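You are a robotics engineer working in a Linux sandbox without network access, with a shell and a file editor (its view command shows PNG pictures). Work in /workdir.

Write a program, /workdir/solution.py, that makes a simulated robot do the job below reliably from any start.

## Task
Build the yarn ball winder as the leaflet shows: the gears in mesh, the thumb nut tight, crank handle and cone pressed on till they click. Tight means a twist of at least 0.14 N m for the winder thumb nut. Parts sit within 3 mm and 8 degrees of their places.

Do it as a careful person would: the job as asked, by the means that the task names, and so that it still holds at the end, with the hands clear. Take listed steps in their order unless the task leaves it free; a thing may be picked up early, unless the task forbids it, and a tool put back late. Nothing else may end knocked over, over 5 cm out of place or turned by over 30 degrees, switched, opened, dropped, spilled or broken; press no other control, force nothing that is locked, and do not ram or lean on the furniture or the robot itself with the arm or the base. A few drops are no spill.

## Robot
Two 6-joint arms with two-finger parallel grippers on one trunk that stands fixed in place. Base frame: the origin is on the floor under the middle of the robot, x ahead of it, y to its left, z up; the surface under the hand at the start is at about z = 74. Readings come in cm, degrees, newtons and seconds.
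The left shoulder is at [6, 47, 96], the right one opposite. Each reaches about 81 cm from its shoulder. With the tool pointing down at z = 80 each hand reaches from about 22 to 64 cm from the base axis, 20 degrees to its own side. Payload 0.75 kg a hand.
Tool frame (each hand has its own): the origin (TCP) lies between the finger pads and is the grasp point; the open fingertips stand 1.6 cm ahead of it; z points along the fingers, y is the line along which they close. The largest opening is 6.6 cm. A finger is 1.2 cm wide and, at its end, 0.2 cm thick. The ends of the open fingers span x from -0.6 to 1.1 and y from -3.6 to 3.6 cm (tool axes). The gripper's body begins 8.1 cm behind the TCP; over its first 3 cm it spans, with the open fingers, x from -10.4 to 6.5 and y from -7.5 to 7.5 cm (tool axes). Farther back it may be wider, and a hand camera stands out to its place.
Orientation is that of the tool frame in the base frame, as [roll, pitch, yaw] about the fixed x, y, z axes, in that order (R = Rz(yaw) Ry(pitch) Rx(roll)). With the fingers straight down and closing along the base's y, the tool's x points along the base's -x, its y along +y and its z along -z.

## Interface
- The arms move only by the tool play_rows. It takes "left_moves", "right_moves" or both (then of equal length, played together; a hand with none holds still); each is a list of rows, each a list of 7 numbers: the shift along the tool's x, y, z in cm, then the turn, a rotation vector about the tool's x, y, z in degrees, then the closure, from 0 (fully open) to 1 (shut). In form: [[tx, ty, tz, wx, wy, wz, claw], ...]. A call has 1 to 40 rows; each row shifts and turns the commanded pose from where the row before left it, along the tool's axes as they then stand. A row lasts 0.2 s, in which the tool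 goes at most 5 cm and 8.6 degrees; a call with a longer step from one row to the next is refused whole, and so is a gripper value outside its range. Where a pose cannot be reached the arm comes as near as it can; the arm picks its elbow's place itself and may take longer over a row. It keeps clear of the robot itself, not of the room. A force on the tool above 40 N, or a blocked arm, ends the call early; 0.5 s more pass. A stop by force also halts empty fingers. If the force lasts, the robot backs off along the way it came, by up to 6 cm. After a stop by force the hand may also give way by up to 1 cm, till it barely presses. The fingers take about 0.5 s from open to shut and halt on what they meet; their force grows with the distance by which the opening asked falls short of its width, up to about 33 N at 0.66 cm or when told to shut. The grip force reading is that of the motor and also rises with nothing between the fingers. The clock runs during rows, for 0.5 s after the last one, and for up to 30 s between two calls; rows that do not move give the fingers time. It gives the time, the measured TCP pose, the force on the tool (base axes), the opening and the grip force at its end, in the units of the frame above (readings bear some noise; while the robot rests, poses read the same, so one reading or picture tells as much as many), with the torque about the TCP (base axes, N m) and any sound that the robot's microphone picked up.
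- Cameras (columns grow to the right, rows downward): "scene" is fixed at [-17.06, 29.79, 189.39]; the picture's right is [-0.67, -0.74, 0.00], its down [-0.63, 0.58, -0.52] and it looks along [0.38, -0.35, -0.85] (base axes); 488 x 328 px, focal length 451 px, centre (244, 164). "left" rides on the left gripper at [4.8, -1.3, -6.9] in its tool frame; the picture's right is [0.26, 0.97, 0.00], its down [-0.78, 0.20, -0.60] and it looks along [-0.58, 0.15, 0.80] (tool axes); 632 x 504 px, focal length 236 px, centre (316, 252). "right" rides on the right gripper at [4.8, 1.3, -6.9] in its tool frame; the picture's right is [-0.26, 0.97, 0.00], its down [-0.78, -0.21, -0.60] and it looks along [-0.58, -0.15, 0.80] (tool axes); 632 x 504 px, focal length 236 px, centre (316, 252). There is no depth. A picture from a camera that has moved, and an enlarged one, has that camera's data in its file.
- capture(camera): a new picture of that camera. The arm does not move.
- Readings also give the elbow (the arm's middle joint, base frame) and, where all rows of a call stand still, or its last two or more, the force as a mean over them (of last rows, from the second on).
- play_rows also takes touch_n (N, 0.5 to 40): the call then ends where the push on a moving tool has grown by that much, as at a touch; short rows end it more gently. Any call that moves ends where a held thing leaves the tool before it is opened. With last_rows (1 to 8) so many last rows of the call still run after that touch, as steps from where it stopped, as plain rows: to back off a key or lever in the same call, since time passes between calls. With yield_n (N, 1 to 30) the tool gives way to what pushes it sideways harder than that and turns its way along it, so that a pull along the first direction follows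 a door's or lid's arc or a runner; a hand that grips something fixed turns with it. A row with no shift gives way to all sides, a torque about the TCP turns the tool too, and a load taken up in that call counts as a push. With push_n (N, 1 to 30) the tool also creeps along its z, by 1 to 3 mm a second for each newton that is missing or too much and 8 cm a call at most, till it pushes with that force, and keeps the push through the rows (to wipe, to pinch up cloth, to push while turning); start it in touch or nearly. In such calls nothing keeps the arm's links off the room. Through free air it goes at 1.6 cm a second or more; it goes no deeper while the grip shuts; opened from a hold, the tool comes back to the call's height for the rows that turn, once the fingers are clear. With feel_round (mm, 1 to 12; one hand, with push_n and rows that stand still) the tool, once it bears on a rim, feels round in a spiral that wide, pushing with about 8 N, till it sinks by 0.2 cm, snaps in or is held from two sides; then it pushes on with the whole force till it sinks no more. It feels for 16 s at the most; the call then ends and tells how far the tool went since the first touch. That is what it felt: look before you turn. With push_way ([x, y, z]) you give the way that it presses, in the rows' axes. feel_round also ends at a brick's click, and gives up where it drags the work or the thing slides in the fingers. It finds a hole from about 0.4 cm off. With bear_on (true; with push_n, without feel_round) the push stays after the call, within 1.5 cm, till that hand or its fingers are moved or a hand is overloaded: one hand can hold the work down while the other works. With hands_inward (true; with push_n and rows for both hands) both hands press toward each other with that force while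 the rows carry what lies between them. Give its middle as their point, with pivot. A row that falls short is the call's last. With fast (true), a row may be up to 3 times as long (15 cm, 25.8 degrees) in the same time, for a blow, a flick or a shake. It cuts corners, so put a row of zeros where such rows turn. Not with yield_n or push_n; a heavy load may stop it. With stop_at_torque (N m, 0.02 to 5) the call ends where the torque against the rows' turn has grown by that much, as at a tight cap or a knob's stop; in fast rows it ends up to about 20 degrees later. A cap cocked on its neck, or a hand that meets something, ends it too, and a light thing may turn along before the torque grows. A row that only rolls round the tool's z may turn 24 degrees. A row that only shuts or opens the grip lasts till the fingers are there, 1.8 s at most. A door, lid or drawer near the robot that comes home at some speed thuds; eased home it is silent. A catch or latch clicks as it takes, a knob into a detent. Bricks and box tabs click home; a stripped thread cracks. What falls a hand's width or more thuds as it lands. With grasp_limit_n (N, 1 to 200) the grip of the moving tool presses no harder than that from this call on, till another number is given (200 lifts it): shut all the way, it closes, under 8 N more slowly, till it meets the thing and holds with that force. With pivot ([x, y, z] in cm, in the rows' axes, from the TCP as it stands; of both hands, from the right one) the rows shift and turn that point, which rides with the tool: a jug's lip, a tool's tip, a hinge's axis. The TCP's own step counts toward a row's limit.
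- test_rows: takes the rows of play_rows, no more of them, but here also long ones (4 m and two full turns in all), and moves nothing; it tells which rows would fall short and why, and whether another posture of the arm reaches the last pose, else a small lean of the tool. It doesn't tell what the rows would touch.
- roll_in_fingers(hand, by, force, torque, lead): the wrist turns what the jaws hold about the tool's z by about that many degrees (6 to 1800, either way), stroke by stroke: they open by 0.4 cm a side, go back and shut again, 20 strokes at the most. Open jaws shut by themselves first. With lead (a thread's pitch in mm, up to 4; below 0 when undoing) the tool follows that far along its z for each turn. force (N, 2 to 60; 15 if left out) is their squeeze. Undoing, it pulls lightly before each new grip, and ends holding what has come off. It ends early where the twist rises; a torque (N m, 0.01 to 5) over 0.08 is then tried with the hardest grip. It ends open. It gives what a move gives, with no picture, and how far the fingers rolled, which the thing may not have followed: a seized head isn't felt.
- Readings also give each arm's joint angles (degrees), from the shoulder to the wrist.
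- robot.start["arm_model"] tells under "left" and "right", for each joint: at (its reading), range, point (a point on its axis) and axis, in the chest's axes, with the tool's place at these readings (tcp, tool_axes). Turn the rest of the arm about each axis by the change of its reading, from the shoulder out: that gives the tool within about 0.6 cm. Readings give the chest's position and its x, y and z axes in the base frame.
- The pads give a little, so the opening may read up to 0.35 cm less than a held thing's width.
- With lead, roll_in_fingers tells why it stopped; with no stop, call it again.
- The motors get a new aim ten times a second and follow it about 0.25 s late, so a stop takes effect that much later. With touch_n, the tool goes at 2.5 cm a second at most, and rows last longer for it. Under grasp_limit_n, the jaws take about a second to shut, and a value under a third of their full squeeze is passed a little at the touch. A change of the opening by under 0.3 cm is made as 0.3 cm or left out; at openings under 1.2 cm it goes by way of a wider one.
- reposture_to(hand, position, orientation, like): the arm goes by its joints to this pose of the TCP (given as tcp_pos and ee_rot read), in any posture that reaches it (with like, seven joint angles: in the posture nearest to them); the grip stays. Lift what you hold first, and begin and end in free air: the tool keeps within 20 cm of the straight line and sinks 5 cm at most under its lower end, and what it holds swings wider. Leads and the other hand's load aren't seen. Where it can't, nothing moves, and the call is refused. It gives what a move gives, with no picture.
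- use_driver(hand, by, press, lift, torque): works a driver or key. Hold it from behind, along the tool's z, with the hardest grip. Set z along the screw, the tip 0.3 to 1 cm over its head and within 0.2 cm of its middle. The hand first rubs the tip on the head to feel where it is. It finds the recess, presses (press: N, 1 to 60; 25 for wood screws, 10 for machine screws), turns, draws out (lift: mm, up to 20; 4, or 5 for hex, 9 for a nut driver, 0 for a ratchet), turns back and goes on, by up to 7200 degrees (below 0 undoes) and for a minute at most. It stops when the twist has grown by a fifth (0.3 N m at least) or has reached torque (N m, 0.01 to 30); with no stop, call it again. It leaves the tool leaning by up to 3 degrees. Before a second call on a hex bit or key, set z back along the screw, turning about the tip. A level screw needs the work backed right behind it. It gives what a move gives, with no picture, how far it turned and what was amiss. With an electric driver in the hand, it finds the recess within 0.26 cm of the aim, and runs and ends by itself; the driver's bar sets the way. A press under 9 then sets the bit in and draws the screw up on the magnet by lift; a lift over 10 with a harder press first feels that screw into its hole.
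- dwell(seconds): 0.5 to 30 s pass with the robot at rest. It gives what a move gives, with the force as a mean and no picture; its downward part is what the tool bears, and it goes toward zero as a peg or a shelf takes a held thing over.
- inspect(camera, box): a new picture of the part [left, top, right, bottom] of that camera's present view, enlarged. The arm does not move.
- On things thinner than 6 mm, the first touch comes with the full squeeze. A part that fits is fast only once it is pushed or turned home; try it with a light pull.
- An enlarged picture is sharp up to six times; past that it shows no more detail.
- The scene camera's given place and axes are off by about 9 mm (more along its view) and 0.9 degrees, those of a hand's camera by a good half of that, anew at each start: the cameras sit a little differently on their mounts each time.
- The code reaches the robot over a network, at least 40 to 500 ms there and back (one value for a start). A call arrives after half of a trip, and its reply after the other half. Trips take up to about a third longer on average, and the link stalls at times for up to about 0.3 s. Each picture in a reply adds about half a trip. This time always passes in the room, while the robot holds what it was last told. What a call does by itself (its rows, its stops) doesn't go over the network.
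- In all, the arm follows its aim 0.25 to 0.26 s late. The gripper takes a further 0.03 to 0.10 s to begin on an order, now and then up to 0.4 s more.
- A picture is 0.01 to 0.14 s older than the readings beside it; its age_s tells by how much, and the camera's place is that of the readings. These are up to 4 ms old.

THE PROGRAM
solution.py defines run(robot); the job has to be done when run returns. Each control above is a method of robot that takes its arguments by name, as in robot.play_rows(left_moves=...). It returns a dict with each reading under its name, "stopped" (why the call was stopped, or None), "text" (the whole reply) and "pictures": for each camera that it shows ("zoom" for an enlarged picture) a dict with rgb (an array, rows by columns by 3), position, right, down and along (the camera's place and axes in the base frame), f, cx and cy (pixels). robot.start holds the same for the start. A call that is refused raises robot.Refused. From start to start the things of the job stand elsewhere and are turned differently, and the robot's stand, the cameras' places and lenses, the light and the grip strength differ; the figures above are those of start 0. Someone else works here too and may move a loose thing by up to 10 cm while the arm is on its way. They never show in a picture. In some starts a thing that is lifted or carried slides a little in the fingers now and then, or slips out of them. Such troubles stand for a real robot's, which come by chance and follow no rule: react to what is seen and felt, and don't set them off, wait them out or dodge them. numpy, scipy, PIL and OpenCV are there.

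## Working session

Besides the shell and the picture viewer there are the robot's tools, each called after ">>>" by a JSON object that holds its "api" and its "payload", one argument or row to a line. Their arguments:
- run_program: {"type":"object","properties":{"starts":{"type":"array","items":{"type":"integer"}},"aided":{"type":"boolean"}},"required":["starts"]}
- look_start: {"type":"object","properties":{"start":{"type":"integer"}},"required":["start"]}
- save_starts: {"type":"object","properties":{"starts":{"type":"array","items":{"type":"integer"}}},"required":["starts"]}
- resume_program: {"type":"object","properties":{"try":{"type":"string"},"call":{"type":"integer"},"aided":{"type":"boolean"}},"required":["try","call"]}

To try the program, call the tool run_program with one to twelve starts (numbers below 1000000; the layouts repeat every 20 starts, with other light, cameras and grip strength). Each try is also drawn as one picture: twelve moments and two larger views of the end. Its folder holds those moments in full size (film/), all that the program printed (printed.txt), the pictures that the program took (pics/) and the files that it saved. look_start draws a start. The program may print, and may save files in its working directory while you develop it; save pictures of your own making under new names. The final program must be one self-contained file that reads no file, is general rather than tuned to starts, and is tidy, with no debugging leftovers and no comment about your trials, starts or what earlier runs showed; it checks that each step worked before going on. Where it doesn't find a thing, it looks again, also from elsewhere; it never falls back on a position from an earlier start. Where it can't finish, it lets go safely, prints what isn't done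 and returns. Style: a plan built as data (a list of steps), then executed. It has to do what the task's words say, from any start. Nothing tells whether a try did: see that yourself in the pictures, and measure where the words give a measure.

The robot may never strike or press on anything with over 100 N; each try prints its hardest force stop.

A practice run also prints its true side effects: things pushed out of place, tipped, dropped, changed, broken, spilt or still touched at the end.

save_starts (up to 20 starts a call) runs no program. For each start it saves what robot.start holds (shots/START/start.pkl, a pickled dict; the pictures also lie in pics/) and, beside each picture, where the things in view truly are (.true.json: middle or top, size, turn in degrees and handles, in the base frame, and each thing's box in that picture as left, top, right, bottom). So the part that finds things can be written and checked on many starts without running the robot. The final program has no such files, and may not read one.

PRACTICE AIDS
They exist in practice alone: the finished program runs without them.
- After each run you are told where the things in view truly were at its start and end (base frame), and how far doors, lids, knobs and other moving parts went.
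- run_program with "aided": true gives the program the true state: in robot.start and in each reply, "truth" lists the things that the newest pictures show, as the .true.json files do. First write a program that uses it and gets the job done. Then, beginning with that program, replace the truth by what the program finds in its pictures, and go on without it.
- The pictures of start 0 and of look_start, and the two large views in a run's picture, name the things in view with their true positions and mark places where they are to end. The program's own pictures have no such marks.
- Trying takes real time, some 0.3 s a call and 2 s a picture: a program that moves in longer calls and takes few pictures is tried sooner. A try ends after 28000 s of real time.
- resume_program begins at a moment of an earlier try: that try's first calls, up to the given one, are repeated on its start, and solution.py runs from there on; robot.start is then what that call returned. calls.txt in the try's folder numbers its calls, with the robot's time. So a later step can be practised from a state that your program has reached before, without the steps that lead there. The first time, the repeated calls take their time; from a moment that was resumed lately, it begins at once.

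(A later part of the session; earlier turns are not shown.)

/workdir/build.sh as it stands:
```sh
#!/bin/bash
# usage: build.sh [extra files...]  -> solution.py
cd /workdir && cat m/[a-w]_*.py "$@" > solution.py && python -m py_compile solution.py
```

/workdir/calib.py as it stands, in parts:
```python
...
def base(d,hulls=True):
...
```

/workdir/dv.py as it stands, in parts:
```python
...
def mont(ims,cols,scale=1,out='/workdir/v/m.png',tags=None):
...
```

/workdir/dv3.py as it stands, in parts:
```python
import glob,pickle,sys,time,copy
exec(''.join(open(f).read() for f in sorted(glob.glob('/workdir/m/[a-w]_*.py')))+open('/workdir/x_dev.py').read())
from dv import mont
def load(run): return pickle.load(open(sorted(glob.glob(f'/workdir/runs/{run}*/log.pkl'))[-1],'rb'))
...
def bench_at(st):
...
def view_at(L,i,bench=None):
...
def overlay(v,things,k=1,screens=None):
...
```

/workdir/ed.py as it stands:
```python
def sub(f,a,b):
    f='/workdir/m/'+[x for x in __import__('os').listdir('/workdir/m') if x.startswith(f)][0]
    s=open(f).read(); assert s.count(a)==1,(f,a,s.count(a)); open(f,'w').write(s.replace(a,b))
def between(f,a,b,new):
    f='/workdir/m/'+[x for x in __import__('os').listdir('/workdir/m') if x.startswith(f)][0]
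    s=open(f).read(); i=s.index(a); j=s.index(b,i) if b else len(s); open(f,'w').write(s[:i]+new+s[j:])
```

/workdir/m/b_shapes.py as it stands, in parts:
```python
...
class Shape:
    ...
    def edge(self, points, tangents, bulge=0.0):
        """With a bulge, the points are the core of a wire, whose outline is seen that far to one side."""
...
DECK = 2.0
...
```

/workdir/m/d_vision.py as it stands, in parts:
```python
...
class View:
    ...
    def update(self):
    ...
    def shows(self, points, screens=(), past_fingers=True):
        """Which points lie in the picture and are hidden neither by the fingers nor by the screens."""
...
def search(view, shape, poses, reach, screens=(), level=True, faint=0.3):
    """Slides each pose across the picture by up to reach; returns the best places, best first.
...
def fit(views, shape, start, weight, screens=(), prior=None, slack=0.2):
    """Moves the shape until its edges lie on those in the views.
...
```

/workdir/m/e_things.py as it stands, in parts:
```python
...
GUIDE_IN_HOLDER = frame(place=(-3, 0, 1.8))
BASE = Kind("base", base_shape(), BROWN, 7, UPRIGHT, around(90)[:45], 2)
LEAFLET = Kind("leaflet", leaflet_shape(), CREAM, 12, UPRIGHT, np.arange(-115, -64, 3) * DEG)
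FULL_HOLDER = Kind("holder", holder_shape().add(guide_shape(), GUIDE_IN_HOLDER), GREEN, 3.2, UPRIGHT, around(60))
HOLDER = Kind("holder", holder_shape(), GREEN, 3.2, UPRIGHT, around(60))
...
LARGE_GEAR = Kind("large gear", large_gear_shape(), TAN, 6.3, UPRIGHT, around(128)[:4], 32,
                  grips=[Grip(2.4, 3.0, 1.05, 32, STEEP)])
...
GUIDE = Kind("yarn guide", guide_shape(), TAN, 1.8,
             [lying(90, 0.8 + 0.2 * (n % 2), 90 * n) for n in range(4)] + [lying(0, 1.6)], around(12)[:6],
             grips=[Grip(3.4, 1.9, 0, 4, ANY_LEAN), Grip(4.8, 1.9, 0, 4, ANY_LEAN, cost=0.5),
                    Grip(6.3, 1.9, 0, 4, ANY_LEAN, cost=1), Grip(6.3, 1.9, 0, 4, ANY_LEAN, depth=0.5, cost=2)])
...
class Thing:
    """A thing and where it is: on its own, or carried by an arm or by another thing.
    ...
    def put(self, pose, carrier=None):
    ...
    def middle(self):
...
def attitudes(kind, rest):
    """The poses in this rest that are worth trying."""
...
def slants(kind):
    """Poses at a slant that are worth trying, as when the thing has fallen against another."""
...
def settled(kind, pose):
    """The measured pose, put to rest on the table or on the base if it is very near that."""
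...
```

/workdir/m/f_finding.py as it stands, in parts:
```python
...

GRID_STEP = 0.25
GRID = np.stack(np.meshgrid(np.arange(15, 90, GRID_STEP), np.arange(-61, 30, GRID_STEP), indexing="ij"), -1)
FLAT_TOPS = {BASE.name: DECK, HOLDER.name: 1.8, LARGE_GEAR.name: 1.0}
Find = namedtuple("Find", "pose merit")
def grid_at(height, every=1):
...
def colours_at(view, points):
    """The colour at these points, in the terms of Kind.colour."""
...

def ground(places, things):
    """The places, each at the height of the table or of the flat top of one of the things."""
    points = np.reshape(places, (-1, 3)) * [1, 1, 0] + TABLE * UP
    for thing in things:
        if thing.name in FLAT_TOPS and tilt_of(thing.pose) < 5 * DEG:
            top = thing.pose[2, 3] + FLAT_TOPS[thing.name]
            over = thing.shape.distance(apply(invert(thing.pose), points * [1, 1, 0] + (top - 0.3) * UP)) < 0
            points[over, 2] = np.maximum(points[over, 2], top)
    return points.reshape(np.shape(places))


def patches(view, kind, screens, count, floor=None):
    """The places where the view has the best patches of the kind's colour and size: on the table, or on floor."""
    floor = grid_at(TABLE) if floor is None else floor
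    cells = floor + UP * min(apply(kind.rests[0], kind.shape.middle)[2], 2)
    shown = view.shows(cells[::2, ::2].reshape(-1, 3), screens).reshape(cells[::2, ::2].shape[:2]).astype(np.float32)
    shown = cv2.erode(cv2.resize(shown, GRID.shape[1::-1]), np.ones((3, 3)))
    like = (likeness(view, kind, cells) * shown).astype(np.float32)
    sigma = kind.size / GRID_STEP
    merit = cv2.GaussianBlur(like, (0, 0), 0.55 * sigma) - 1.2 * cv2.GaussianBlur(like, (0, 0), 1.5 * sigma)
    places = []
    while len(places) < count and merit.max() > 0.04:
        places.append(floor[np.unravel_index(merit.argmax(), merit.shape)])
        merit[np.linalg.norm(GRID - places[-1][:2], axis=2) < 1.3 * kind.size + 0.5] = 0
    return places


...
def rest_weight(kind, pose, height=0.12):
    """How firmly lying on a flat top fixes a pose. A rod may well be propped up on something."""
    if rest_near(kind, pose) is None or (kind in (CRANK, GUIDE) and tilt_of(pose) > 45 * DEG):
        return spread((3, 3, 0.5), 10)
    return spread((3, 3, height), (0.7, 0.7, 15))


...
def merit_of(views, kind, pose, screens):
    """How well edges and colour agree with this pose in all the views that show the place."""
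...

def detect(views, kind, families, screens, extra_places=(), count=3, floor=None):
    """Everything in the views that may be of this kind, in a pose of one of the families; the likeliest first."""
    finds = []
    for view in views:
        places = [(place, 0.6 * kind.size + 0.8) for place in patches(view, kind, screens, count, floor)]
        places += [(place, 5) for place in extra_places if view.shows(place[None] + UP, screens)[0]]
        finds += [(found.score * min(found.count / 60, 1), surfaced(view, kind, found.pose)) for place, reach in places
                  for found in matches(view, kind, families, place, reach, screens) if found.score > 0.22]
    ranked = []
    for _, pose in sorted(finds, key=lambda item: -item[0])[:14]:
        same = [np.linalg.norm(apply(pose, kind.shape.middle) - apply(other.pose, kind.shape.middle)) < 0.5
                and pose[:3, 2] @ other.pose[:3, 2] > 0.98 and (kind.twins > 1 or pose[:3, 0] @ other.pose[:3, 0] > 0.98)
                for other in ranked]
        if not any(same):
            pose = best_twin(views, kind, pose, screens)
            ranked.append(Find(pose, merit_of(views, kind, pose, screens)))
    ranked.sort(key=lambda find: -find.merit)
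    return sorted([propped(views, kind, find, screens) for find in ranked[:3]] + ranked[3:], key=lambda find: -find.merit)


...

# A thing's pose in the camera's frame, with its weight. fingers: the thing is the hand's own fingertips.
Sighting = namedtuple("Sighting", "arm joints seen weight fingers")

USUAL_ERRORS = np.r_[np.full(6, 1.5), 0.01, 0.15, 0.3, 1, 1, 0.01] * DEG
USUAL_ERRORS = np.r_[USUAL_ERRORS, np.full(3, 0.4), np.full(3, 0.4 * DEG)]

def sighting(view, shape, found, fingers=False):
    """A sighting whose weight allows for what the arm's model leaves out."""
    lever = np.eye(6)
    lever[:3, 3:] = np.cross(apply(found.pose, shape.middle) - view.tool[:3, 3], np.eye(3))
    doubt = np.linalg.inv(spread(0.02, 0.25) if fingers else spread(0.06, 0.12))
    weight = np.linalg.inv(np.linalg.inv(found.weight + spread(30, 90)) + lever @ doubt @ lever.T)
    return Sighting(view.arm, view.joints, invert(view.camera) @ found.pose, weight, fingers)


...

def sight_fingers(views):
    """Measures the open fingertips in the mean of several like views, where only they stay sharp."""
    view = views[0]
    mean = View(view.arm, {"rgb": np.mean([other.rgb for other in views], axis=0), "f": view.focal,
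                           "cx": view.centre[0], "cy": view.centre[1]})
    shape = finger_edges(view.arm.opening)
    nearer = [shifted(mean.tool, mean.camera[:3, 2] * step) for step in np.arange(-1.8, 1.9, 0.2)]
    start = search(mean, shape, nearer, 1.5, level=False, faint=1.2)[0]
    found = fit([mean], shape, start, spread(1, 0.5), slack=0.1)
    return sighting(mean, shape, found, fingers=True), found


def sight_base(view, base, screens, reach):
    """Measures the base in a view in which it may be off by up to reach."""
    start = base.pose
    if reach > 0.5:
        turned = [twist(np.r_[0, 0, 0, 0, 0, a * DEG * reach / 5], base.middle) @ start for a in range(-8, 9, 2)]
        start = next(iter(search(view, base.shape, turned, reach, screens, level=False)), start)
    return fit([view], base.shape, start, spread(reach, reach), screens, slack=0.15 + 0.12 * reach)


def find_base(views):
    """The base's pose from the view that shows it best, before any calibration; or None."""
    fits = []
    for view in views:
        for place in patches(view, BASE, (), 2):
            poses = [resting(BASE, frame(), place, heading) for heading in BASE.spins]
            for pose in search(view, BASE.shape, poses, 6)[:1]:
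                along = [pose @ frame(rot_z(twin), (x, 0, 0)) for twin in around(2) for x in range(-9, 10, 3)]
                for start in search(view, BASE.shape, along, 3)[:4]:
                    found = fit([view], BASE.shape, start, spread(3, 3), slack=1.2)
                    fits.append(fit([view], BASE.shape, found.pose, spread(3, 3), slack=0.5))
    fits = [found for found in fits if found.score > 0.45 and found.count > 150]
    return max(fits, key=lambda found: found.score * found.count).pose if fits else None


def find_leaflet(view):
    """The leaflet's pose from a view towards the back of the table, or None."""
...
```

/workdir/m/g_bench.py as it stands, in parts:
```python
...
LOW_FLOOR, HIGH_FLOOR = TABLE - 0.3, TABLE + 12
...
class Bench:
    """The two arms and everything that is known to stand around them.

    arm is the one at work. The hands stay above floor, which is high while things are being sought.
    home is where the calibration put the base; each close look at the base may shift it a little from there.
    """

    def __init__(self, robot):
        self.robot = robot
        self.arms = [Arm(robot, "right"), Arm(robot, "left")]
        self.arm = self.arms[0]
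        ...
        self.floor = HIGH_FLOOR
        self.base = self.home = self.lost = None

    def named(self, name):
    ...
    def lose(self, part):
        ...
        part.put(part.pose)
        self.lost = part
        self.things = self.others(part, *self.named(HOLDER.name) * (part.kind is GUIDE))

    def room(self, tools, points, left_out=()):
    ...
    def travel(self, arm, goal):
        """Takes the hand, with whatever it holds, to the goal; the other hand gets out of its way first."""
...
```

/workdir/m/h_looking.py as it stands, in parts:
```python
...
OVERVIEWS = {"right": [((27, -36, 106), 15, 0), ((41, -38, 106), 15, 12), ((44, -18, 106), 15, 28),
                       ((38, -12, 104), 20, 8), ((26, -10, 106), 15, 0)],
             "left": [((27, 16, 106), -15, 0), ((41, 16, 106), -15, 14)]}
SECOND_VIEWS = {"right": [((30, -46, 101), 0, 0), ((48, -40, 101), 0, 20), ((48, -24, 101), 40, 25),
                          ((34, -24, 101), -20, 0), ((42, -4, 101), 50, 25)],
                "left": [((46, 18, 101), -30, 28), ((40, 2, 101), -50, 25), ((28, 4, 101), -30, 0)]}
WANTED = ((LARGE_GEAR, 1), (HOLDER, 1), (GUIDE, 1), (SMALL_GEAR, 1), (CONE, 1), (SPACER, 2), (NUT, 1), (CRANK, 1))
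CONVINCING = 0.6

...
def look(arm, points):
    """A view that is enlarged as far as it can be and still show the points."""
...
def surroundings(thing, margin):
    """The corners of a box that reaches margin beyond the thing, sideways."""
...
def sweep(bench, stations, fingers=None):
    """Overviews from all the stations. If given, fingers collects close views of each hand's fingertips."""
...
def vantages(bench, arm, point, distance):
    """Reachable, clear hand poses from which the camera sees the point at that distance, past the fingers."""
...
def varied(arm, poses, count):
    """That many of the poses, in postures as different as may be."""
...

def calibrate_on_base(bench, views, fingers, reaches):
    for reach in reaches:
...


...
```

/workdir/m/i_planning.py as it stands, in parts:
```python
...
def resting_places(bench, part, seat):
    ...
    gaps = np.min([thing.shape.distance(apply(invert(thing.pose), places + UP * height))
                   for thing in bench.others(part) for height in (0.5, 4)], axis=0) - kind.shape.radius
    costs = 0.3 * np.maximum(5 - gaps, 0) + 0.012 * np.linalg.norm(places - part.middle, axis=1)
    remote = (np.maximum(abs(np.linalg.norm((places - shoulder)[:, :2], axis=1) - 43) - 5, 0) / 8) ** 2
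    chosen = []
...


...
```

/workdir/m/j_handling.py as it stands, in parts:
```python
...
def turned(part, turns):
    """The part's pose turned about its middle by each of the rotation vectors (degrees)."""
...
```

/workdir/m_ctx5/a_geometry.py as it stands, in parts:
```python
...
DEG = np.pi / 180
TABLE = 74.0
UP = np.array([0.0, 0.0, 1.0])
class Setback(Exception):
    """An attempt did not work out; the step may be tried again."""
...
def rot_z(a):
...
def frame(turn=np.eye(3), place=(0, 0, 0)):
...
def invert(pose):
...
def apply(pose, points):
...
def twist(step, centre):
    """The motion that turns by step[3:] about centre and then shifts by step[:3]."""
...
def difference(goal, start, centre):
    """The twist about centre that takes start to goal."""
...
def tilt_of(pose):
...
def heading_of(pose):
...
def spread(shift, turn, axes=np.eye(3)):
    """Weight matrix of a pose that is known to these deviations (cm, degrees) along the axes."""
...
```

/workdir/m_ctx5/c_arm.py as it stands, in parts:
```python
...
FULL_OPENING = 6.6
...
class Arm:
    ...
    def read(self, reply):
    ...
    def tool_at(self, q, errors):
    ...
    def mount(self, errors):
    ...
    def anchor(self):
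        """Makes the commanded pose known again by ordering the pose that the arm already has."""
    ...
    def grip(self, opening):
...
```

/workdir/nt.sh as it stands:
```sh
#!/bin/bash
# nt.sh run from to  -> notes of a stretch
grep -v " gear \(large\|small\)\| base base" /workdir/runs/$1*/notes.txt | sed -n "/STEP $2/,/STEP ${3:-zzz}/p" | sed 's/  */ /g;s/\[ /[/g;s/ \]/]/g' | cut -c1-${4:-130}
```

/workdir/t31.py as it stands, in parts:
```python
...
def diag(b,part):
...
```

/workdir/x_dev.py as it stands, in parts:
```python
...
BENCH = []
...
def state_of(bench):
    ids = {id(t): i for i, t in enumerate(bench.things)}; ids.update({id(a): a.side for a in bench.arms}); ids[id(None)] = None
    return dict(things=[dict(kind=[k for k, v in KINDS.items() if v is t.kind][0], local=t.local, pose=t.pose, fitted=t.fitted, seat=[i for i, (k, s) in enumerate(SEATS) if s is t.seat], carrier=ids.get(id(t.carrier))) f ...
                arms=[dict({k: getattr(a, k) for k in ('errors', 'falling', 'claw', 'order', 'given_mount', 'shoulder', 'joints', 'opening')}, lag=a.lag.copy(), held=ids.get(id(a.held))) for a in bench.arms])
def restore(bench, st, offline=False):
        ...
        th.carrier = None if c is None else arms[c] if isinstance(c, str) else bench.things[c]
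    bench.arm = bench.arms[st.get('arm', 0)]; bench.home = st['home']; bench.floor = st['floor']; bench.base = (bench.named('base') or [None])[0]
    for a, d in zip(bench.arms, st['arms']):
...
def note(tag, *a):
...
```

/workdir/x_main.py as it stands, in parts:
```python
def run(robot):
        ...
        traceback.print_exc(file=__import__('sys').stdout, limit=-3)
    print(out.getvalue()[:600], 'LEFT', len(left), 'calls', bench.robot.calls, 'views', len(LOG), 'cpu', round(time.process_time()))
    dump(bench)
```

View /workdir/v/m.png

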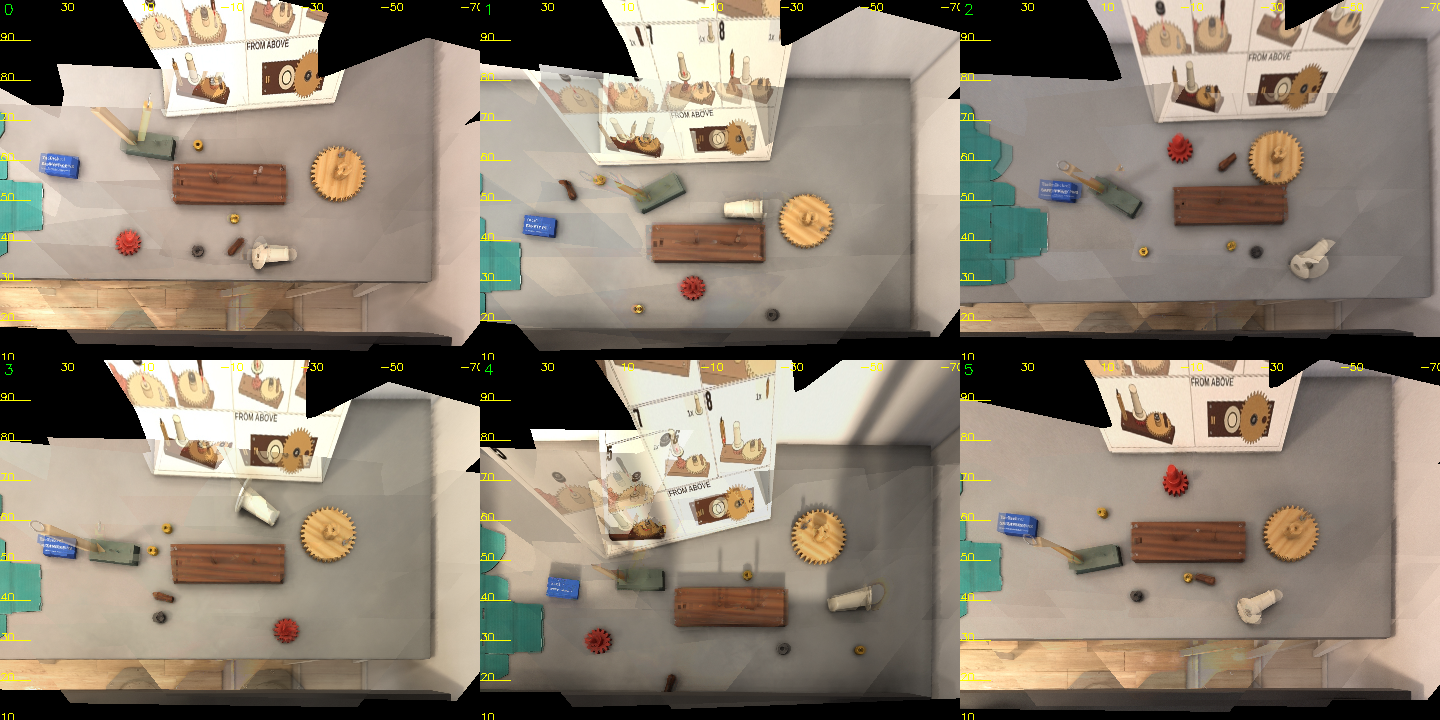

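```bash
cd /workdir && ./nt.sh 027_start32 "yarn" | cut -c1-135 | head -16; python dv3.py 027_start32 "[int(l.split()[1][1:]) for l in open('runs/027_start32/notes.txt') if 'loose yarn' in l][:3]" 3 .7 0
```

```text
c454 v158 STEP yarn guide in its slot
c454 v158 move yarn guide left take table 16 16 6.38 3.20 [51.64 8.04 79.75] [31. 0.5 75.6] 0
c459 v159 loose yarn guide s0.44 n89 d[0.4 0.49 -0.17] [-1.6 1.1 12.2]
c459 v159 SETBACK the yarn guide lies otherwise than it did
c461 v159 move yarn guide left take seat 54 52 8.82 3.20 [52.04 8.53 79.58] [47.69 -11.07 75.92] 0
c465 v160 loose yarn guide s0.21 n110 d[0.77 2.95 -0.2] [0.2 0.8 11.]
c465 v160 SETBACK the yarn guide is not where it was
c524 v177 found holder 0.66 [50.08 5.37 75.6] 0.00
c524 v177 SETBACK the yarn guide is nowhere to be seen
c548 v184 found yarn guide 0.60 [51.68 7.9 79.75] 0.00
c548 v184 move yarn guide left take table 16 16 6.39 3.20 [51.68 7.9 79.75] [31. 0.5 75.6] 0
c552 v185 loose yarn guide s0.47 n89 d[0.36 0.65 -0.21] [-1.6 1.1 12.8]
c552 v185 SETBACK the yarn guide lies otherwise than it did
c554 v185 move yarn guide left take seat 54 52 8.79 3.20 [52.04 8.55 79.54] [47.69 -11.07 75.92] 0
c558 v186 loose yarn guide s0.21 n111 d[0.75 3.09 0.04] [-0. 0.9 10.9]
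c558 v186 SETBACK the yarn guide is not where it was
```

View /workdir/v/m.png

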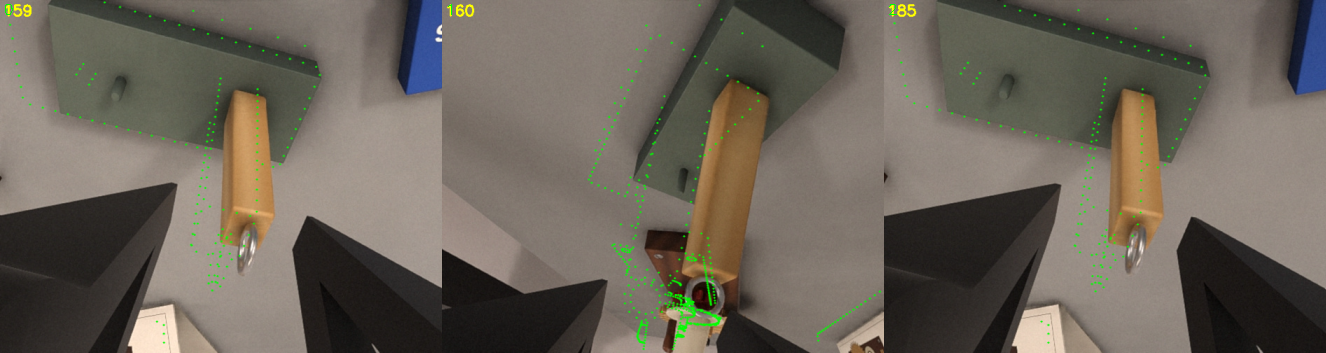

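```bash
cd /workdir && cat > t44.py <<'EOF'
from t33 import *
for f in sorted(glob.glob('runs/02[467]*/notes.txt')):
    run=f.split('/')[1]; idx=[int(l.split()[1][1:]) for l in open(f) if 'loose yarn' in l][:2]
    if not idx: continue
    L=load(run); out=[]
    for i in idx[:2 if '32' in run else 1]:
        b,v=view_at(L,i); h=b.named('holder')[0]; h0=bench_at(L['states']['s1'][1]).named('holder')[0]; sh=FULL_HOLDER.shape
        st=search(v,sh,turned(h0,[[a,c,d] for a in(-3,0,3) for c in(-3,0,3) for d in(-4,0,4)]),2.5)[:4]
        ft=max([fit([v],sh,fit([v],sh,s,spread(2,5),slack=.5).pose,spread(2,5),slack=.2) for s in st],key=lambda x:x.score); d=difference(ft.pose,h0.pose,h0.middle)
        print(run,v.arm.side,round(ft.score,2),np.round(d[:3],2),np.round(d[3:]/DEG,1),'base y',round(b.base.middle[1]),np.round(v.arm.errors[:6]/DEG,1))
EOF
python t44.py; python - <<'EOF'
import pickle,numpy as np
L=pickle.load(open('/workdir/runs/027_start32/log.pkl','rb'))
for i,v in enumerate(L['views'][:26]):
    if v['side']=='left': print(i,np.round(np.degrees(v['joints'])))
for i in(159,160): print(i,np.round(np.degrees(L['views'][i]['joints'])))
EOF
```

```text
8 [-56.   3.  87.   0.  90. -41.]
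9 [-56.   3.  87.   0.  90. -41.]
10 [-45.  14.  74.   7.  81. -30.]
11 [-45.  14.  74.   7.  81. -30.]
13 [-45.  14.  74.   7.  81. -30.]
14 [-60.  54.  34.   1.  57.   1.]
159 [-43.  39.  66.   7.  61. -12.]
160 [-19.  54.  52. -51.  86. 104.]Traceback (most recent call last):
  File "/workdir/t44.py", line 8, in <module>
    st=search(v,sh,turned(h0,[[a,c,d] for a in(-3,0,3) for c in(-3,0,3) for d in(-4,0,4)]),2.5)[:4]
                   ~~~~~~^^^^^^^^^^^^^^^^^^^^^^^^^^^^^^^^^^^^^^^^^^^^^^^^^^^^^^^^^^^^^^^^^
  File "<string>", line 1647, in turned
TypeError: can't multiply sequence by non-int of type 'float'
```

```bash
cd /workdir && cat > t45.py <<'EOF'
from t33 import *
import warnings; warnings.simplefilter('ignore')
def profile(views,screens):
    cells=grid_at(TABLE)[:,40:-40:4]; steps=[]
    for view in views:
        colours=colours_at(view,cells); colours[~view.shows(cells.reshape(-1,3),screens).reshape(cells.shape[:2])]=np.nan
        steps.append(np.linalg.norm((colours[6:]-colours[:-6])*[1,1,.5],axis=2))
    s=np.concatenate(steps,axis=1)
    return np.nanmedian(s,axis=1),np.isfinite(s).sum(1)
for f in sorted(glob.glob('runs/02[67]*/log.pkl')):
    run=f.split('/')[1]; L=load(run); b=bench_at(L['states']['s1'][1])
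    views=[view_at(L,i,b)[1] for i,v in enumerate(L['views'][:14]) if v['rgb'].size and cv2.imdecode(v['rgb'],1).shape[1]>1000]
    p,n=profile(views,b.things[:1]); x=GRID[3:-3,0,0]; ok=(x<b.base.middle[0]-7)&(n>30)
    e=b.base.middle[0]-23.2
    print(run,len(views),'edge',round(e,1),'peak',np.round(np.nanmax(np.where(ok&(abs(x-e)<2),p,np.nan)),2),'max beyond',np.round(np.nanmax(np.where(ok&(x>e+2),p,np.nan)),3),'last>0.07',x[ok&(p>.07)][-1:], 'first seen',x[n>30][0])
EOF
python t45.py
```

```text
026_start12 7 edge 25.3 peak 0.31 max beyond 0.021 last>0.07 [26.25] first seen 18.75
026_start2 7 edge 14.4 peak nan max beyond 0.058 last>0.07 [] first seen 18.75
026_start3 7 edge 24.4 peak 0.27 max beyond 0.049 last>0.07 [25.] first seen 18.75
026_start4 7 edge 25.4 peak 0.3 max beyond 0.056 last>0.07 [26.] first seen 18.75
026_start5 7 edge 30.4 peak 0.28 max beyond 0.036 last>0.07 [31.] first seen 18.75
026_start7 7 edge 24.9 peak 0.25 max beyond 0.048 last>0.07 [25.5] first seen 18.5
026_start8 7 edge 20.2 peak 0.27 max beyond 0.037 last>0.07 [21.] first seen 18.75
026_start9 7 edge 25.5 peak 0.26 max beyond 0.04 last>0.07 [26.25] first seen 18.75
027_start27 7 edge 25.0 peak 0.26 max beyond 0.044 last>0.07 [25.75] first seen 19.0
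027_start32 7 edge 24.7 peak 0.29 max beyond 0.027 last>0.07 [25.5] first seen 18.5
027_start34 7 edge 25.1 peak 0.28 max beyond 0.024 last>0.07 [26.] first seen 18.5
027_start35 7 edge 15.4 peak nan max beyond 0.074 last>0.07 [18.75] first seen 18.75
027_start36 7 edge 20.5 peak 0.27 max beyond 0.036 last>0.07 [21.5] first seen 18.5
027_start37 7 edge 29.9 peak 0.32 max beyond 0.024 last>0.07 [30.75] first seen 18.75
027_start38 7 edge 21.3 peak 0.28 max beyond 0.038 last>0.07 [22.25] first seen 18.75
027_start39 7 edge 20.6 peak 0.28 max beyond 0.033 last>0.07 [21.5] first seen 18.75
```

```bash
cd /workdir && cat > e2.py <<'EOF'
from ed import *
# ---- the table's edge
sub('f_','''def patches(view''','''def table_edge(views, screens, inside):
    """Where the table begins: the last x short of inside at which the colour changes all along y."""
    cells, steps = grid_at(TABLE)[:, 40:-40:4], []
    for view in views:
        colours = colours_at(view, cells)
        shown = view.shows(cells.reshape(-1, 3), screens).reshape(cells.shape[:2])
        steps.append(np.where(shown[6:] & shown[:-6], np.linalg.norm(colours[6:] - colours[:-6], axis=2), -1))
    rows = zip(cells[3:-3, 0, 0], np.concatenate(steps, axis=1))
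    return max((x for x, row in rows if x < inside and (row >= 0).sum() > 30 and np.median(row[row >= 0]) > 0.14),
               default=cells[0, 0, 0])


def patches(view''')
sub('f_','''def patches(view, kind, screens, count, floor=None):
    """The places where the view has the best patches of the kind's colour and size: on the table, or on floor."""
    floor = grid_at(TABLE) if floor is None else floor
''','''def patches(view, kind, screens, count, floor):
    """The points of the floor grid where the view has the best patches of the kind's colour and size."""
''')
sub('f_','''def detect(views, kind, families, screens, extra_places=(), count=3, floor=None):''','''def detect(views, kind, families, screens, floor, extra_places=(), count=3):''')
sub('f_','patches(view, BASE, (), 2)','patches(view, BASE, (), 2, grid_at(TABLE))')
sub('f_','''def ground(places, things):
    """The places, each at the height of the table or of the flat top of one of the things."""
    points = np.reshape(places, (-1, 3)) * [1, 1, 0] + TABLE * UP
''','''def ground(edge, things=()):
    """The grid, at the height of the table or of the flat top of one of the things; far off short of the edge."""
    points = grid_at(TABLE).reshape(-1, 3)
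    points[points[:, 0] < edge, 2] = 1e3
''')
sub('f_','return points.reshape(np.shape(places))','return points.reshape(*GRID.shape[:2], 3)')
sub('f_','''    while len(places) < count and merit.max() > 0.04:''','''    merit *= shown > 0
    while len(places) < count and merit.max() > 0.04:''')
sub('f_','''    return spread((3, 3, height), (0.7, 0.7, 15))''','''    return spread((3, 3, height), (2.5, 2.5, 15) if kind is GUIDE else (0.7, 0.7, 15))''')
# ---- calibration on several landmarks
sub('f_','''# A thing's pose in the camera's frame, with its weight. fingers: the thing is the hand's own fingertips.
Sighting = namedtuple("Sighting", "arm joints seen weight fingers")''','''# The pose of a landmark in the camera's frame, with its weight. Without one, that of the hand's own fingertips.
Sighting = namedtuple("Sighting", "arm joints seen weight mark")''')
between('f_','def sighting(','def sight_fingers','''def sighting(view, shape, found, mark=None):
    """A sighting whose weight allows for what the arm's model leaves out."""
    lever = np.eye(6)
    lever[:3, 3:] = np.cross(apply(found.pose, shape.middle) - view.tool[:3, 3], np.eye(3))
    doubt = np.linalg.inv(spread(0.06, 0.12) if mark else spread(0.02, 0.25))
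    weight = np.linalg.inv(np.linalg.inv(found.weight + spread(30, 90)) + lever @ doubt @ lever.T)
    return Sighting(view.arm, view.joints, invert(view.camera) @ found.pose, weight, mark)


def calibrate(arms, marks, sightings):
    """Finds the arms' errors, and the landmarks' poses on the table, that explain all the sightings best."""
    def misfit(seen, errors, step):
        tool, mark = seen.arm.tool_at(seen.joints, errors), seen.mark
        pose = twist(step, mark.pose[:3, 3]) @ mark.pose if mark else tool
        centre = apply(pose, mark.shape.middle) if mark else pose[:3, 3]
        return difference(tool @ seen.arm.mount(errors) @ seen.seen, pose, centre)

    first_mark = 18 * len(arms)
    firmness = np.r_[np.tile(USUAL_ERRORS, len(arms)), np.tile([50, 50, 0.05, 1e-4, 1e-4, 1], len(marks))] ** -2.0
    for _ in range(3):
        level = [difference(frame(rot_z(heading_of(mark.pose)), np.r_[mark.pose[:2, 3], TABLE]), mark.pose,
                            mark.pose[:3, 3]) for mark in marks]
        normal, pull = np.diag(firmness), firmness * np.concatenate([-arm.errors for arm in arms] + level)
        for seen in sightings:
            columns = np.r_[18 * arms.index(seen.arm) + np.arange(18),
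                            first_mark + 6 * marks.index(seen.mark or marks[0]) + np.arange(6)]
            miss = misfit(seen, seen.arm.errors, np.zeros(6))
            slopes = np.array([misfit(seen, seen.arm.errors + d[:18], d[18:]) - miss for d in np.eye(24) * 1e-5]) / 1e-5
            weight = seen.weight / (1 + miss @ seen.weight @ miss / 40)
            normal[np.ix_(columns, columns)] += slopes @ weight @ slopes.T
            pull[columns] -= slopes @ weight @ miss
        steps = np.linalg.solve(normal, pull)
        for arm, step in zip(arms, steps[:first_mark].reshape(-1, 18)):
            arm.errors = arm.errors + step
        for mark, step in zip(marks, steps[first_mark:].reshape(-1, 6)):
            mark.put(twist(step, mark.pose[:3, 3]) @ mark.pose)


''')
sub('f_','''    return sighting(mean, shape, found, fingers=True), found''','''    return sighting(mean, shape, found)''')
between('f_','def sight_base','def find_base','''def sight_mark(view, mark, reach):
    """Measures a landmark in a view in which it may be off by up to reach; None if too little of it shows."""
    start = mark.pose
    if reach > 0.5:
        turned = [twist(np.r_[0, 0, 0, 0, 0, a * DEG * reach / 5], mark.middle) @ start for a in range(-8, 9, 2)]
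        start = next(iter(search(view, mark.shape, turned, reach, level=False)), start)
    found = fit([view], mark.shape, start, spread(reach, reach), slack=0.15 + 0.12 * reach)
    well_seen = found.score > 0.4 and found.count > len(mark.shape.points) / 3
    return sighting(view, mark.shape, found, mark) if well_seen else None


''')
sub('g_','''    home is where''','''    edge is the x at which the table begins. mirages are the places where a part was sought in vain.
    home is where''')
sub('g_','''        self.base = self.home = self.lost = None
''','''        self.base = self.home = self.edge = self.lost = None
        self.mirages = []
''')
sub('g_','''        self.lost = part
''','''        self.lost = part
        self.mirages.append(part)
''')
between('h_','def calibrate_on_base',None,'''def calibrate_on(bench, marks, views, fingers, reaches):
    for reach in reaches:
        sightings = [sight_mark(view, mark, reach) for view in views for mark in marks]
        calibrate(bench.arms, marks, fingers + [seen for seen in sightings if seen])
        for view in views:
            view.update()
    bench.home = bench.base.pose


def views_of(bench, arm, mark, count):
    """That many views of a landmark in different postures: from close by, or from further off if need be."""
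    poses = []
    for distance in (25, 33, 41):
        poses += list(vantages(bench, arm, mark.middle, distance)) if len(poses) < 2 * count else []
    for pose in varied(arm, np.array(poses), count):
        bench.travel(arm, pose)
        yield look(arm, surroundings(mark, 1))


def find_things(bench, views, enough, disturbed=True):
    """Adds what is still missing and shows in the views with enough merit; returns whether all is there then."""
    for kind, count in WANTED:
        finds = candidates(bench, views, kind, disturbed)
        while len(bench.named(kind.name)) < count and (find := next(finds, None)):
            thing = Thing(kind, settled(kind, find.pose))
            known, in_vain = [sum(other.kind is kind and np.linalg.norm(thing.middle - other.middle) < 1.5
                                  for other in others) for others in (bench.things, bench.mirages)]
            if find.merit - 0.05 * in_vain > enough and not known:
                note("found", thing, find.merit, thing.middle, tilt_of(thing.pose) / DEG)
                bench.things.append(thing)
    return all(len(bench.named(kind.name)) == count for kind, count in WANTED)


def candidates(bench, views, kind, disturbed):
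    """What may be of the kind: first where and how it is to be expected, then however it may have fallen."""
    screens, families = bench.things, [attitudes(kind, rest) for rest in kind.rests]
    table, floor = ground(bench.edge), ground(bench.edge, screens)
    if kind is HOLDER:
        yield from detect(views, FULL_HOLDER, families, screens, table)
    for holder in bench.named(HOLDER.name) if kind is GUIDE else ():
        yield Find(holder.pose @ GUIDE_IN_HOLDER, 0.1 + merit_of(views, kind, holder.pose @ GUIDE_IN_HOLDER, screens))
    tops = [apply(bench.base.pose, (x, 0, DECK)) for x in (-9, 0, 9)]
    disguised = kind.colour == BASE.colour
    yield from detect(views, kind, families if disturbed else families[:1], screens, table, tops * disguised)
    tops += [apply(gear.pose, (x, 0, 1)) for gear in bench.named(LARGE_GEAR.name) for x in (-4, 4)]
    yield from detect(views, kind, families, screens, floor, tops, 5)
    if kind.grips and disturbed:
        yield from detect(views, kind, [slants(kind)], screens, floor, tops * disguised, 2)


def seek_missing(bench):
    """Seeks what is missing: first around the place where a part was lost, then all over the table."""
    arm, lost, views = bench.arm, bench.lost, []
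    bench.floor, bench.lost = HIGH_FLOOR, None
    try:
        for pose in varied(arm, vantages(bench, arm, lost.middle, 30), 2) if lost else ():
            bench.travel(arm, pose)
            arm.grip(FULL_OPENING)
            views.append(look(arm, surroundings(lost, 11)))
        for stations in (OVERVIEWS, SECOND_VIEWS):
            if find_things(bench, views, CONVINCING):
                return
            views += sweep(bench, stations)
        find_things(bench, views, PLAUSIBLE)
    finally:
        bench.floor = LOW_FLOOR


def survey(bench):
    """Finds the base, calibrates both arms on it and on the guide's holder, and finds all the parts."""
    right, left = bench.arms
    for arm in bench.arms:
        arm.anchor()
    del bench.things[1:]
    close_views = {arm: [] for arm in bench.arms}
    views = sweep(bench, OVERVIEWS, close_views)
    fingers = [sight_fingers(close_views.pop(arm)) for arm in bench.arms]
    pose = find_base(views)
    if pose is None:
        views += sweep(bench, SECOND_VIEWS)
        pose = find_base(views)
    if pose is None:
        raise Setback("the base is nowhere to be seen")
    bench.base = Thing(BASE, pose)
    calibrate_on(bench, [bench.base], views, fingers, (5, 1.5))
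    bench.edge = table_edge(views, bench.things, bench.base.middle[0] - 7)
    leaflet = find_leaflet(max(views, key=lambda view: view.camera[0, 2]))
    bench.things += [bench.base] + ([] if leaflet is None else [Thing(LEAFLET, leaflet)])
    finds = detect(views, FULL_HOLDER, [attitudes(HOLDER, frame())], bench.things, ground(bench.edge))
    holders = [Thing(FULL_HOLDER, find.pose) for find in finds[:1] if find.merit > PLAUSIBLE]
    for arm, mark, count in [(left, holder, 4) for holder in holders] + [(left, bench.base, 3), (right, bench.base, 6)]:
        views += views_of(bench, arm, mark, count)
    calibrate_on(bench, [bench.base] + holders, views, fingers, (3, 1, 0.4))
    bench.things += [Thing(HOLDER, holder.pose) for holder in holders]
    note("edge", float(bench.edge), len(holders))
    if not find_things(bench, views, PLAUSIBLE, disturbed=False):
        find_things(bench, views + sweep(bench, SECOND_VIEWS), PLAUSIBLE)
    bench.floor = LOW_FLOOR
''')
sub('h_','CONVINCING = 0.6','CONVINCING, PLAUSIBLE = 0.72, 0.6')
sub('i_','''axis=0) - kind.shape.radius
''','''axis=0)
    gaps = np.minimum(gaps, places[:, 0] - bench.edge - 1.5) - kind.shape.radius
''')
EOF
python e2.py && python - <<'EOF'
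s=open('/workdir/x_dev.py').read()
s=s.replace("home=bench.home,","home=bench.home, edge=bench.edge,").replace("bench.floor = st['floor'];","bench.floor = st['floor']; bench.edge = st.get('edge') or (st['home'][0, 3] - 22.5 if st['home'] is not None else None);")
open('/workdir/x_dev.py','w').write(s)
s=open('/workdir/x_main.py').read()
s=s.replace("out.getvalue()[:600]","out.getvalue()[:400]").replace("round(time.process_time()))","round(time.process_time()), 'MB', __import__('resource').getrusage(0).ru_maxrss // 1024)")
open('/workdir/x_main.py','w').write(s)
EOF
./build.sh x_dev.py x_main.py; grep -h " found " runs/02[467]*/notes.txt | awk '$1!~/^c[45][0-9]$/' | cut -c1-90 | head -40; grep -h " found " runs/02[467]*/notes.txt | awk '$1~/^c[45][0-9]$/' | sed 's/.*found //;s/\[.*//' | awk '{k=$1; v=$NF; if(!(k in m)||v<m[k])m[k]=v} END{for(k in m)print k,m[k]}' | tr '\n' ' '
```

```text
c176 v68 found thumb nut 0.75 [ 39.23 -33.33  74.61] 0.00
c77 v31 found crank handle 0.76 [19.07 -2.96 74.91] 87.30
c413 v161 found crank handle 0.82 [ 41.36 -10.89  74.91] 87.30
c146 v54 found spacer 1.02 [62.51  2.42 74.5 ] 0.00
c349 v121 found crank handle 0.88 [ 37.68 -21.37  74.91] 87.30
c471 v151 found thumb nut 0.97 [ 48.64 -41.83  74.61] 0.00
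c512 v160 found thumb nut 0.99 [ 48.39 -42.19  74.61] 0.00
c389 v138 found cone 0.86 [ 36.06 -48.63  76.49] 102.00
c524 v177 found holder 0.66 [50.08  5.37 75.6 ] 0.00
c548 v184 found yarn guide 0.60 [51.68  7.9  79.75] 0.00
c616 v203 found holder 0.65 [50.13  5.31 75.6 ] 0.00
c640 v210 found yarn guide 0.60 [51.74  7.84 79.75] 0.00
c708 v229 found holder 0.66 [50.09  5.3  75.6 ] 0.00
c732 v236 found yarn guide 0.61 [51.69  7.84 79.75] 0.00
c115 v43 found spacer 0.99 [66.49  0.38 74.5 ] 0.00
c165 v55 found spacer 1.01 [66.63  0.26 74.5 ] 0.00
c172 v57 found spacer 1.02 [66.64  0.24 74.5 ] 0.00
c179 v59 found spacer 1.03 [66.66  0.23 74.5 ] 0.00
c186 v61 found spacer 1.02 [66.64  0.2  74.5 ] 0.00
c193 v63 found spacer 1.03 [66.64  0.24 74.5 ] 0.00
c200 v65 found spacer 1.02 [66.63  0.23 74.5 ] 0.00
c207 v67 found spacer 1.02 [66.63  0.21 74.5 ] 0.00
c214 v69 found spacer 1.02 [66.65  0.26 74.5 ] 0.00
c219 v82 found thumb nut 0.85 [ 30.37 -30.63  74.61] 0.00
c233 v86 found thumb nut 0.84 [ 25.41 -26.53  74.61] 0.00
c76 v31 found yarn guide 0.64 [63.22 10.13 79.75] 0.00
c139 v51 found spacer 0.69 [23.49 23.84 75.1 ] 90.00
c152 v54 found spacer 0.62 [28.93 14.29 75.65] 65.87
c164 v57 found spacer 0.69 [ 53.01 -23.78  77.78] 13.92
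c226 v75 found spacer 0.69 [56.39 -8.09 77.06] 53.74
c267 v86 found spacer 0.65 [56.37 -8.15 77.11] 57.35
c286 v90 found spacer 0.87 [27.1   4.54 75.1 ] 90.00
c348 v108 found spacer 0.68 [56.58 -8.24 77.1 ] 61.84
c430 v148 found cone 0.86 [ 38.95 -52.95  76.49] 102.00
spacer 0.82 small 0.62 large 0.81 thumb 0.89 crank 0.72 cone 0.84 holder 0.65 yarn 0.61 
```

```bash
cd /workdir && python - <<'EOF'
from ed import *
sub('f_','    merit *= shown > 0\n','    merit[floor[..., 2] == OFF_TABLE] = 0\n')
sub('f_','points[points[:, 0] < edge, 2] = 1e3','points[points[:, 0] < edge, 2] = OFF_TABLE')
sub('f_','GRID_STEP = 0.25\n','GRID_STEP, OFF_TABLE = 0.25, 1000.0\n')
sub('f_','"""The grid, at the height of the table or of the flat top of one of the things; far off short of the edge."""','"""The grid, at the height of the table or of the flat top of one of the things; out of sight short of the edge."""')
EOF
cat > t46.py <<'EOF'
from t33 import *
L=load('027_start32'); b=bench_at(L['states']['s1'][1]); BENCH[:]=[b]; b.robot.calls=0
b.things=b.things[:3]
views=[view_at(L,i,b)[1] for i in range(0,21) if i not in(1,3,5,9,11,13)]
fingers=[sight_fingers([view_at(L,i,b)[1] for i in ii]) for ii in((1,3,5),(9,11,13))]
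print(table_edge(views,b.things[:1],b.base.middle[0]-7))
finds = detect(views, FULL_HOLDER, [attitudes(HOLDER, frame())], b.things, ground(b.edge)); print(finds[0].merit)
h=Thing(FULL_HOLDER,finds[0].pose); print(h.pose[:3,3],b.arms[1].errors[:6]/DEG)
calibrate_on(b,[b.base,h],views,fingers,(3,1,.4)); print(h.pose[:3,3],b.arms[1].errors[:6]/DEG,[bool(sight_mark(v,h,.4)) for v in views])
b.things.append(Thing(HOLDER,h.pose)); print(find_things(b,views,.6,False)); print('\n'.join(n[12:90] for n in NOTES))
ims=[overlay(view_at(L,i,b)[1],[h]) for i in(159,160)]; mont(ims,2,.7)
EOF
python t46.py && ./build.sh x_dev.py x_main.py
```

```text
25.5
0.6510175753942191
[50.042  5.511 73.948] [ 1.796  1.071  0.463 -3.245 -3.695  1.637]
[50.157  5.42  73.959] [ 1.059  0.404  0.123 -2.189 -1.713  1.062] [False, True, True, False, False, False, True, False, False, False, False, False, False, False, False]
True
 large gear 0.78 [ 59.83 -33.68  75.7 ] 0.00
 yarn guide 0.78 [51.76  7.96 79.75] 0.00
 small gear 0.65 [ 61.82 -10.17  76.  ] 0.00
 cone 0.86 [ 35.18 -42.14  76.49] 102.00
 spacer 1.08 [36.65 -1.25 74.5 ] 0.00
 spacer 0.94 [ 38.08 -22.68  74.5 ] 0.00
 thumb nut 0.91 [ 36.65 -28.91  74.61] 0.00
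 crank handle 0.79 [ 58.61 -21.63  74.91] 87.30
```

View /workdir/v/m.png

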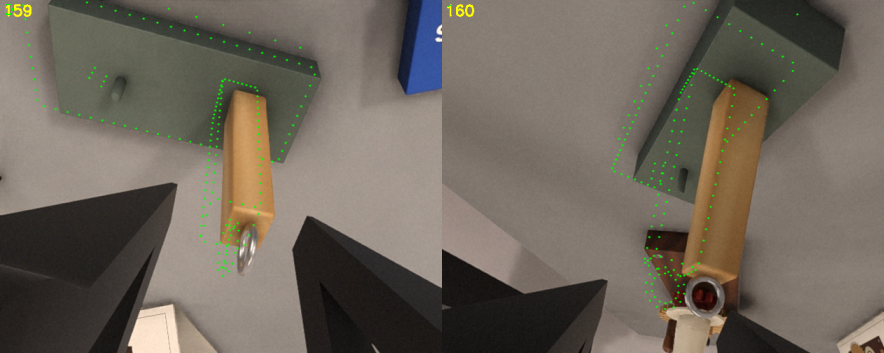

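```bash
cd /workdir && python - <<'EOF'
from ed import *
sub('h_','''    holders = [Thing(FULL_HOLDER, find.pose) for find in finds[:1] if find.merit > PLAUSIBLE]''','''    holders = [Thing(FULL_HOLDER, find.pose) for find in finds[:1]]''')
sub('h_','''    bench.things += [Thing(HOLDER, holder.pose) for holder in holders]
''','')
EOF
./build.sh x_dev.py x_main.py
```

```text
(no output)
```

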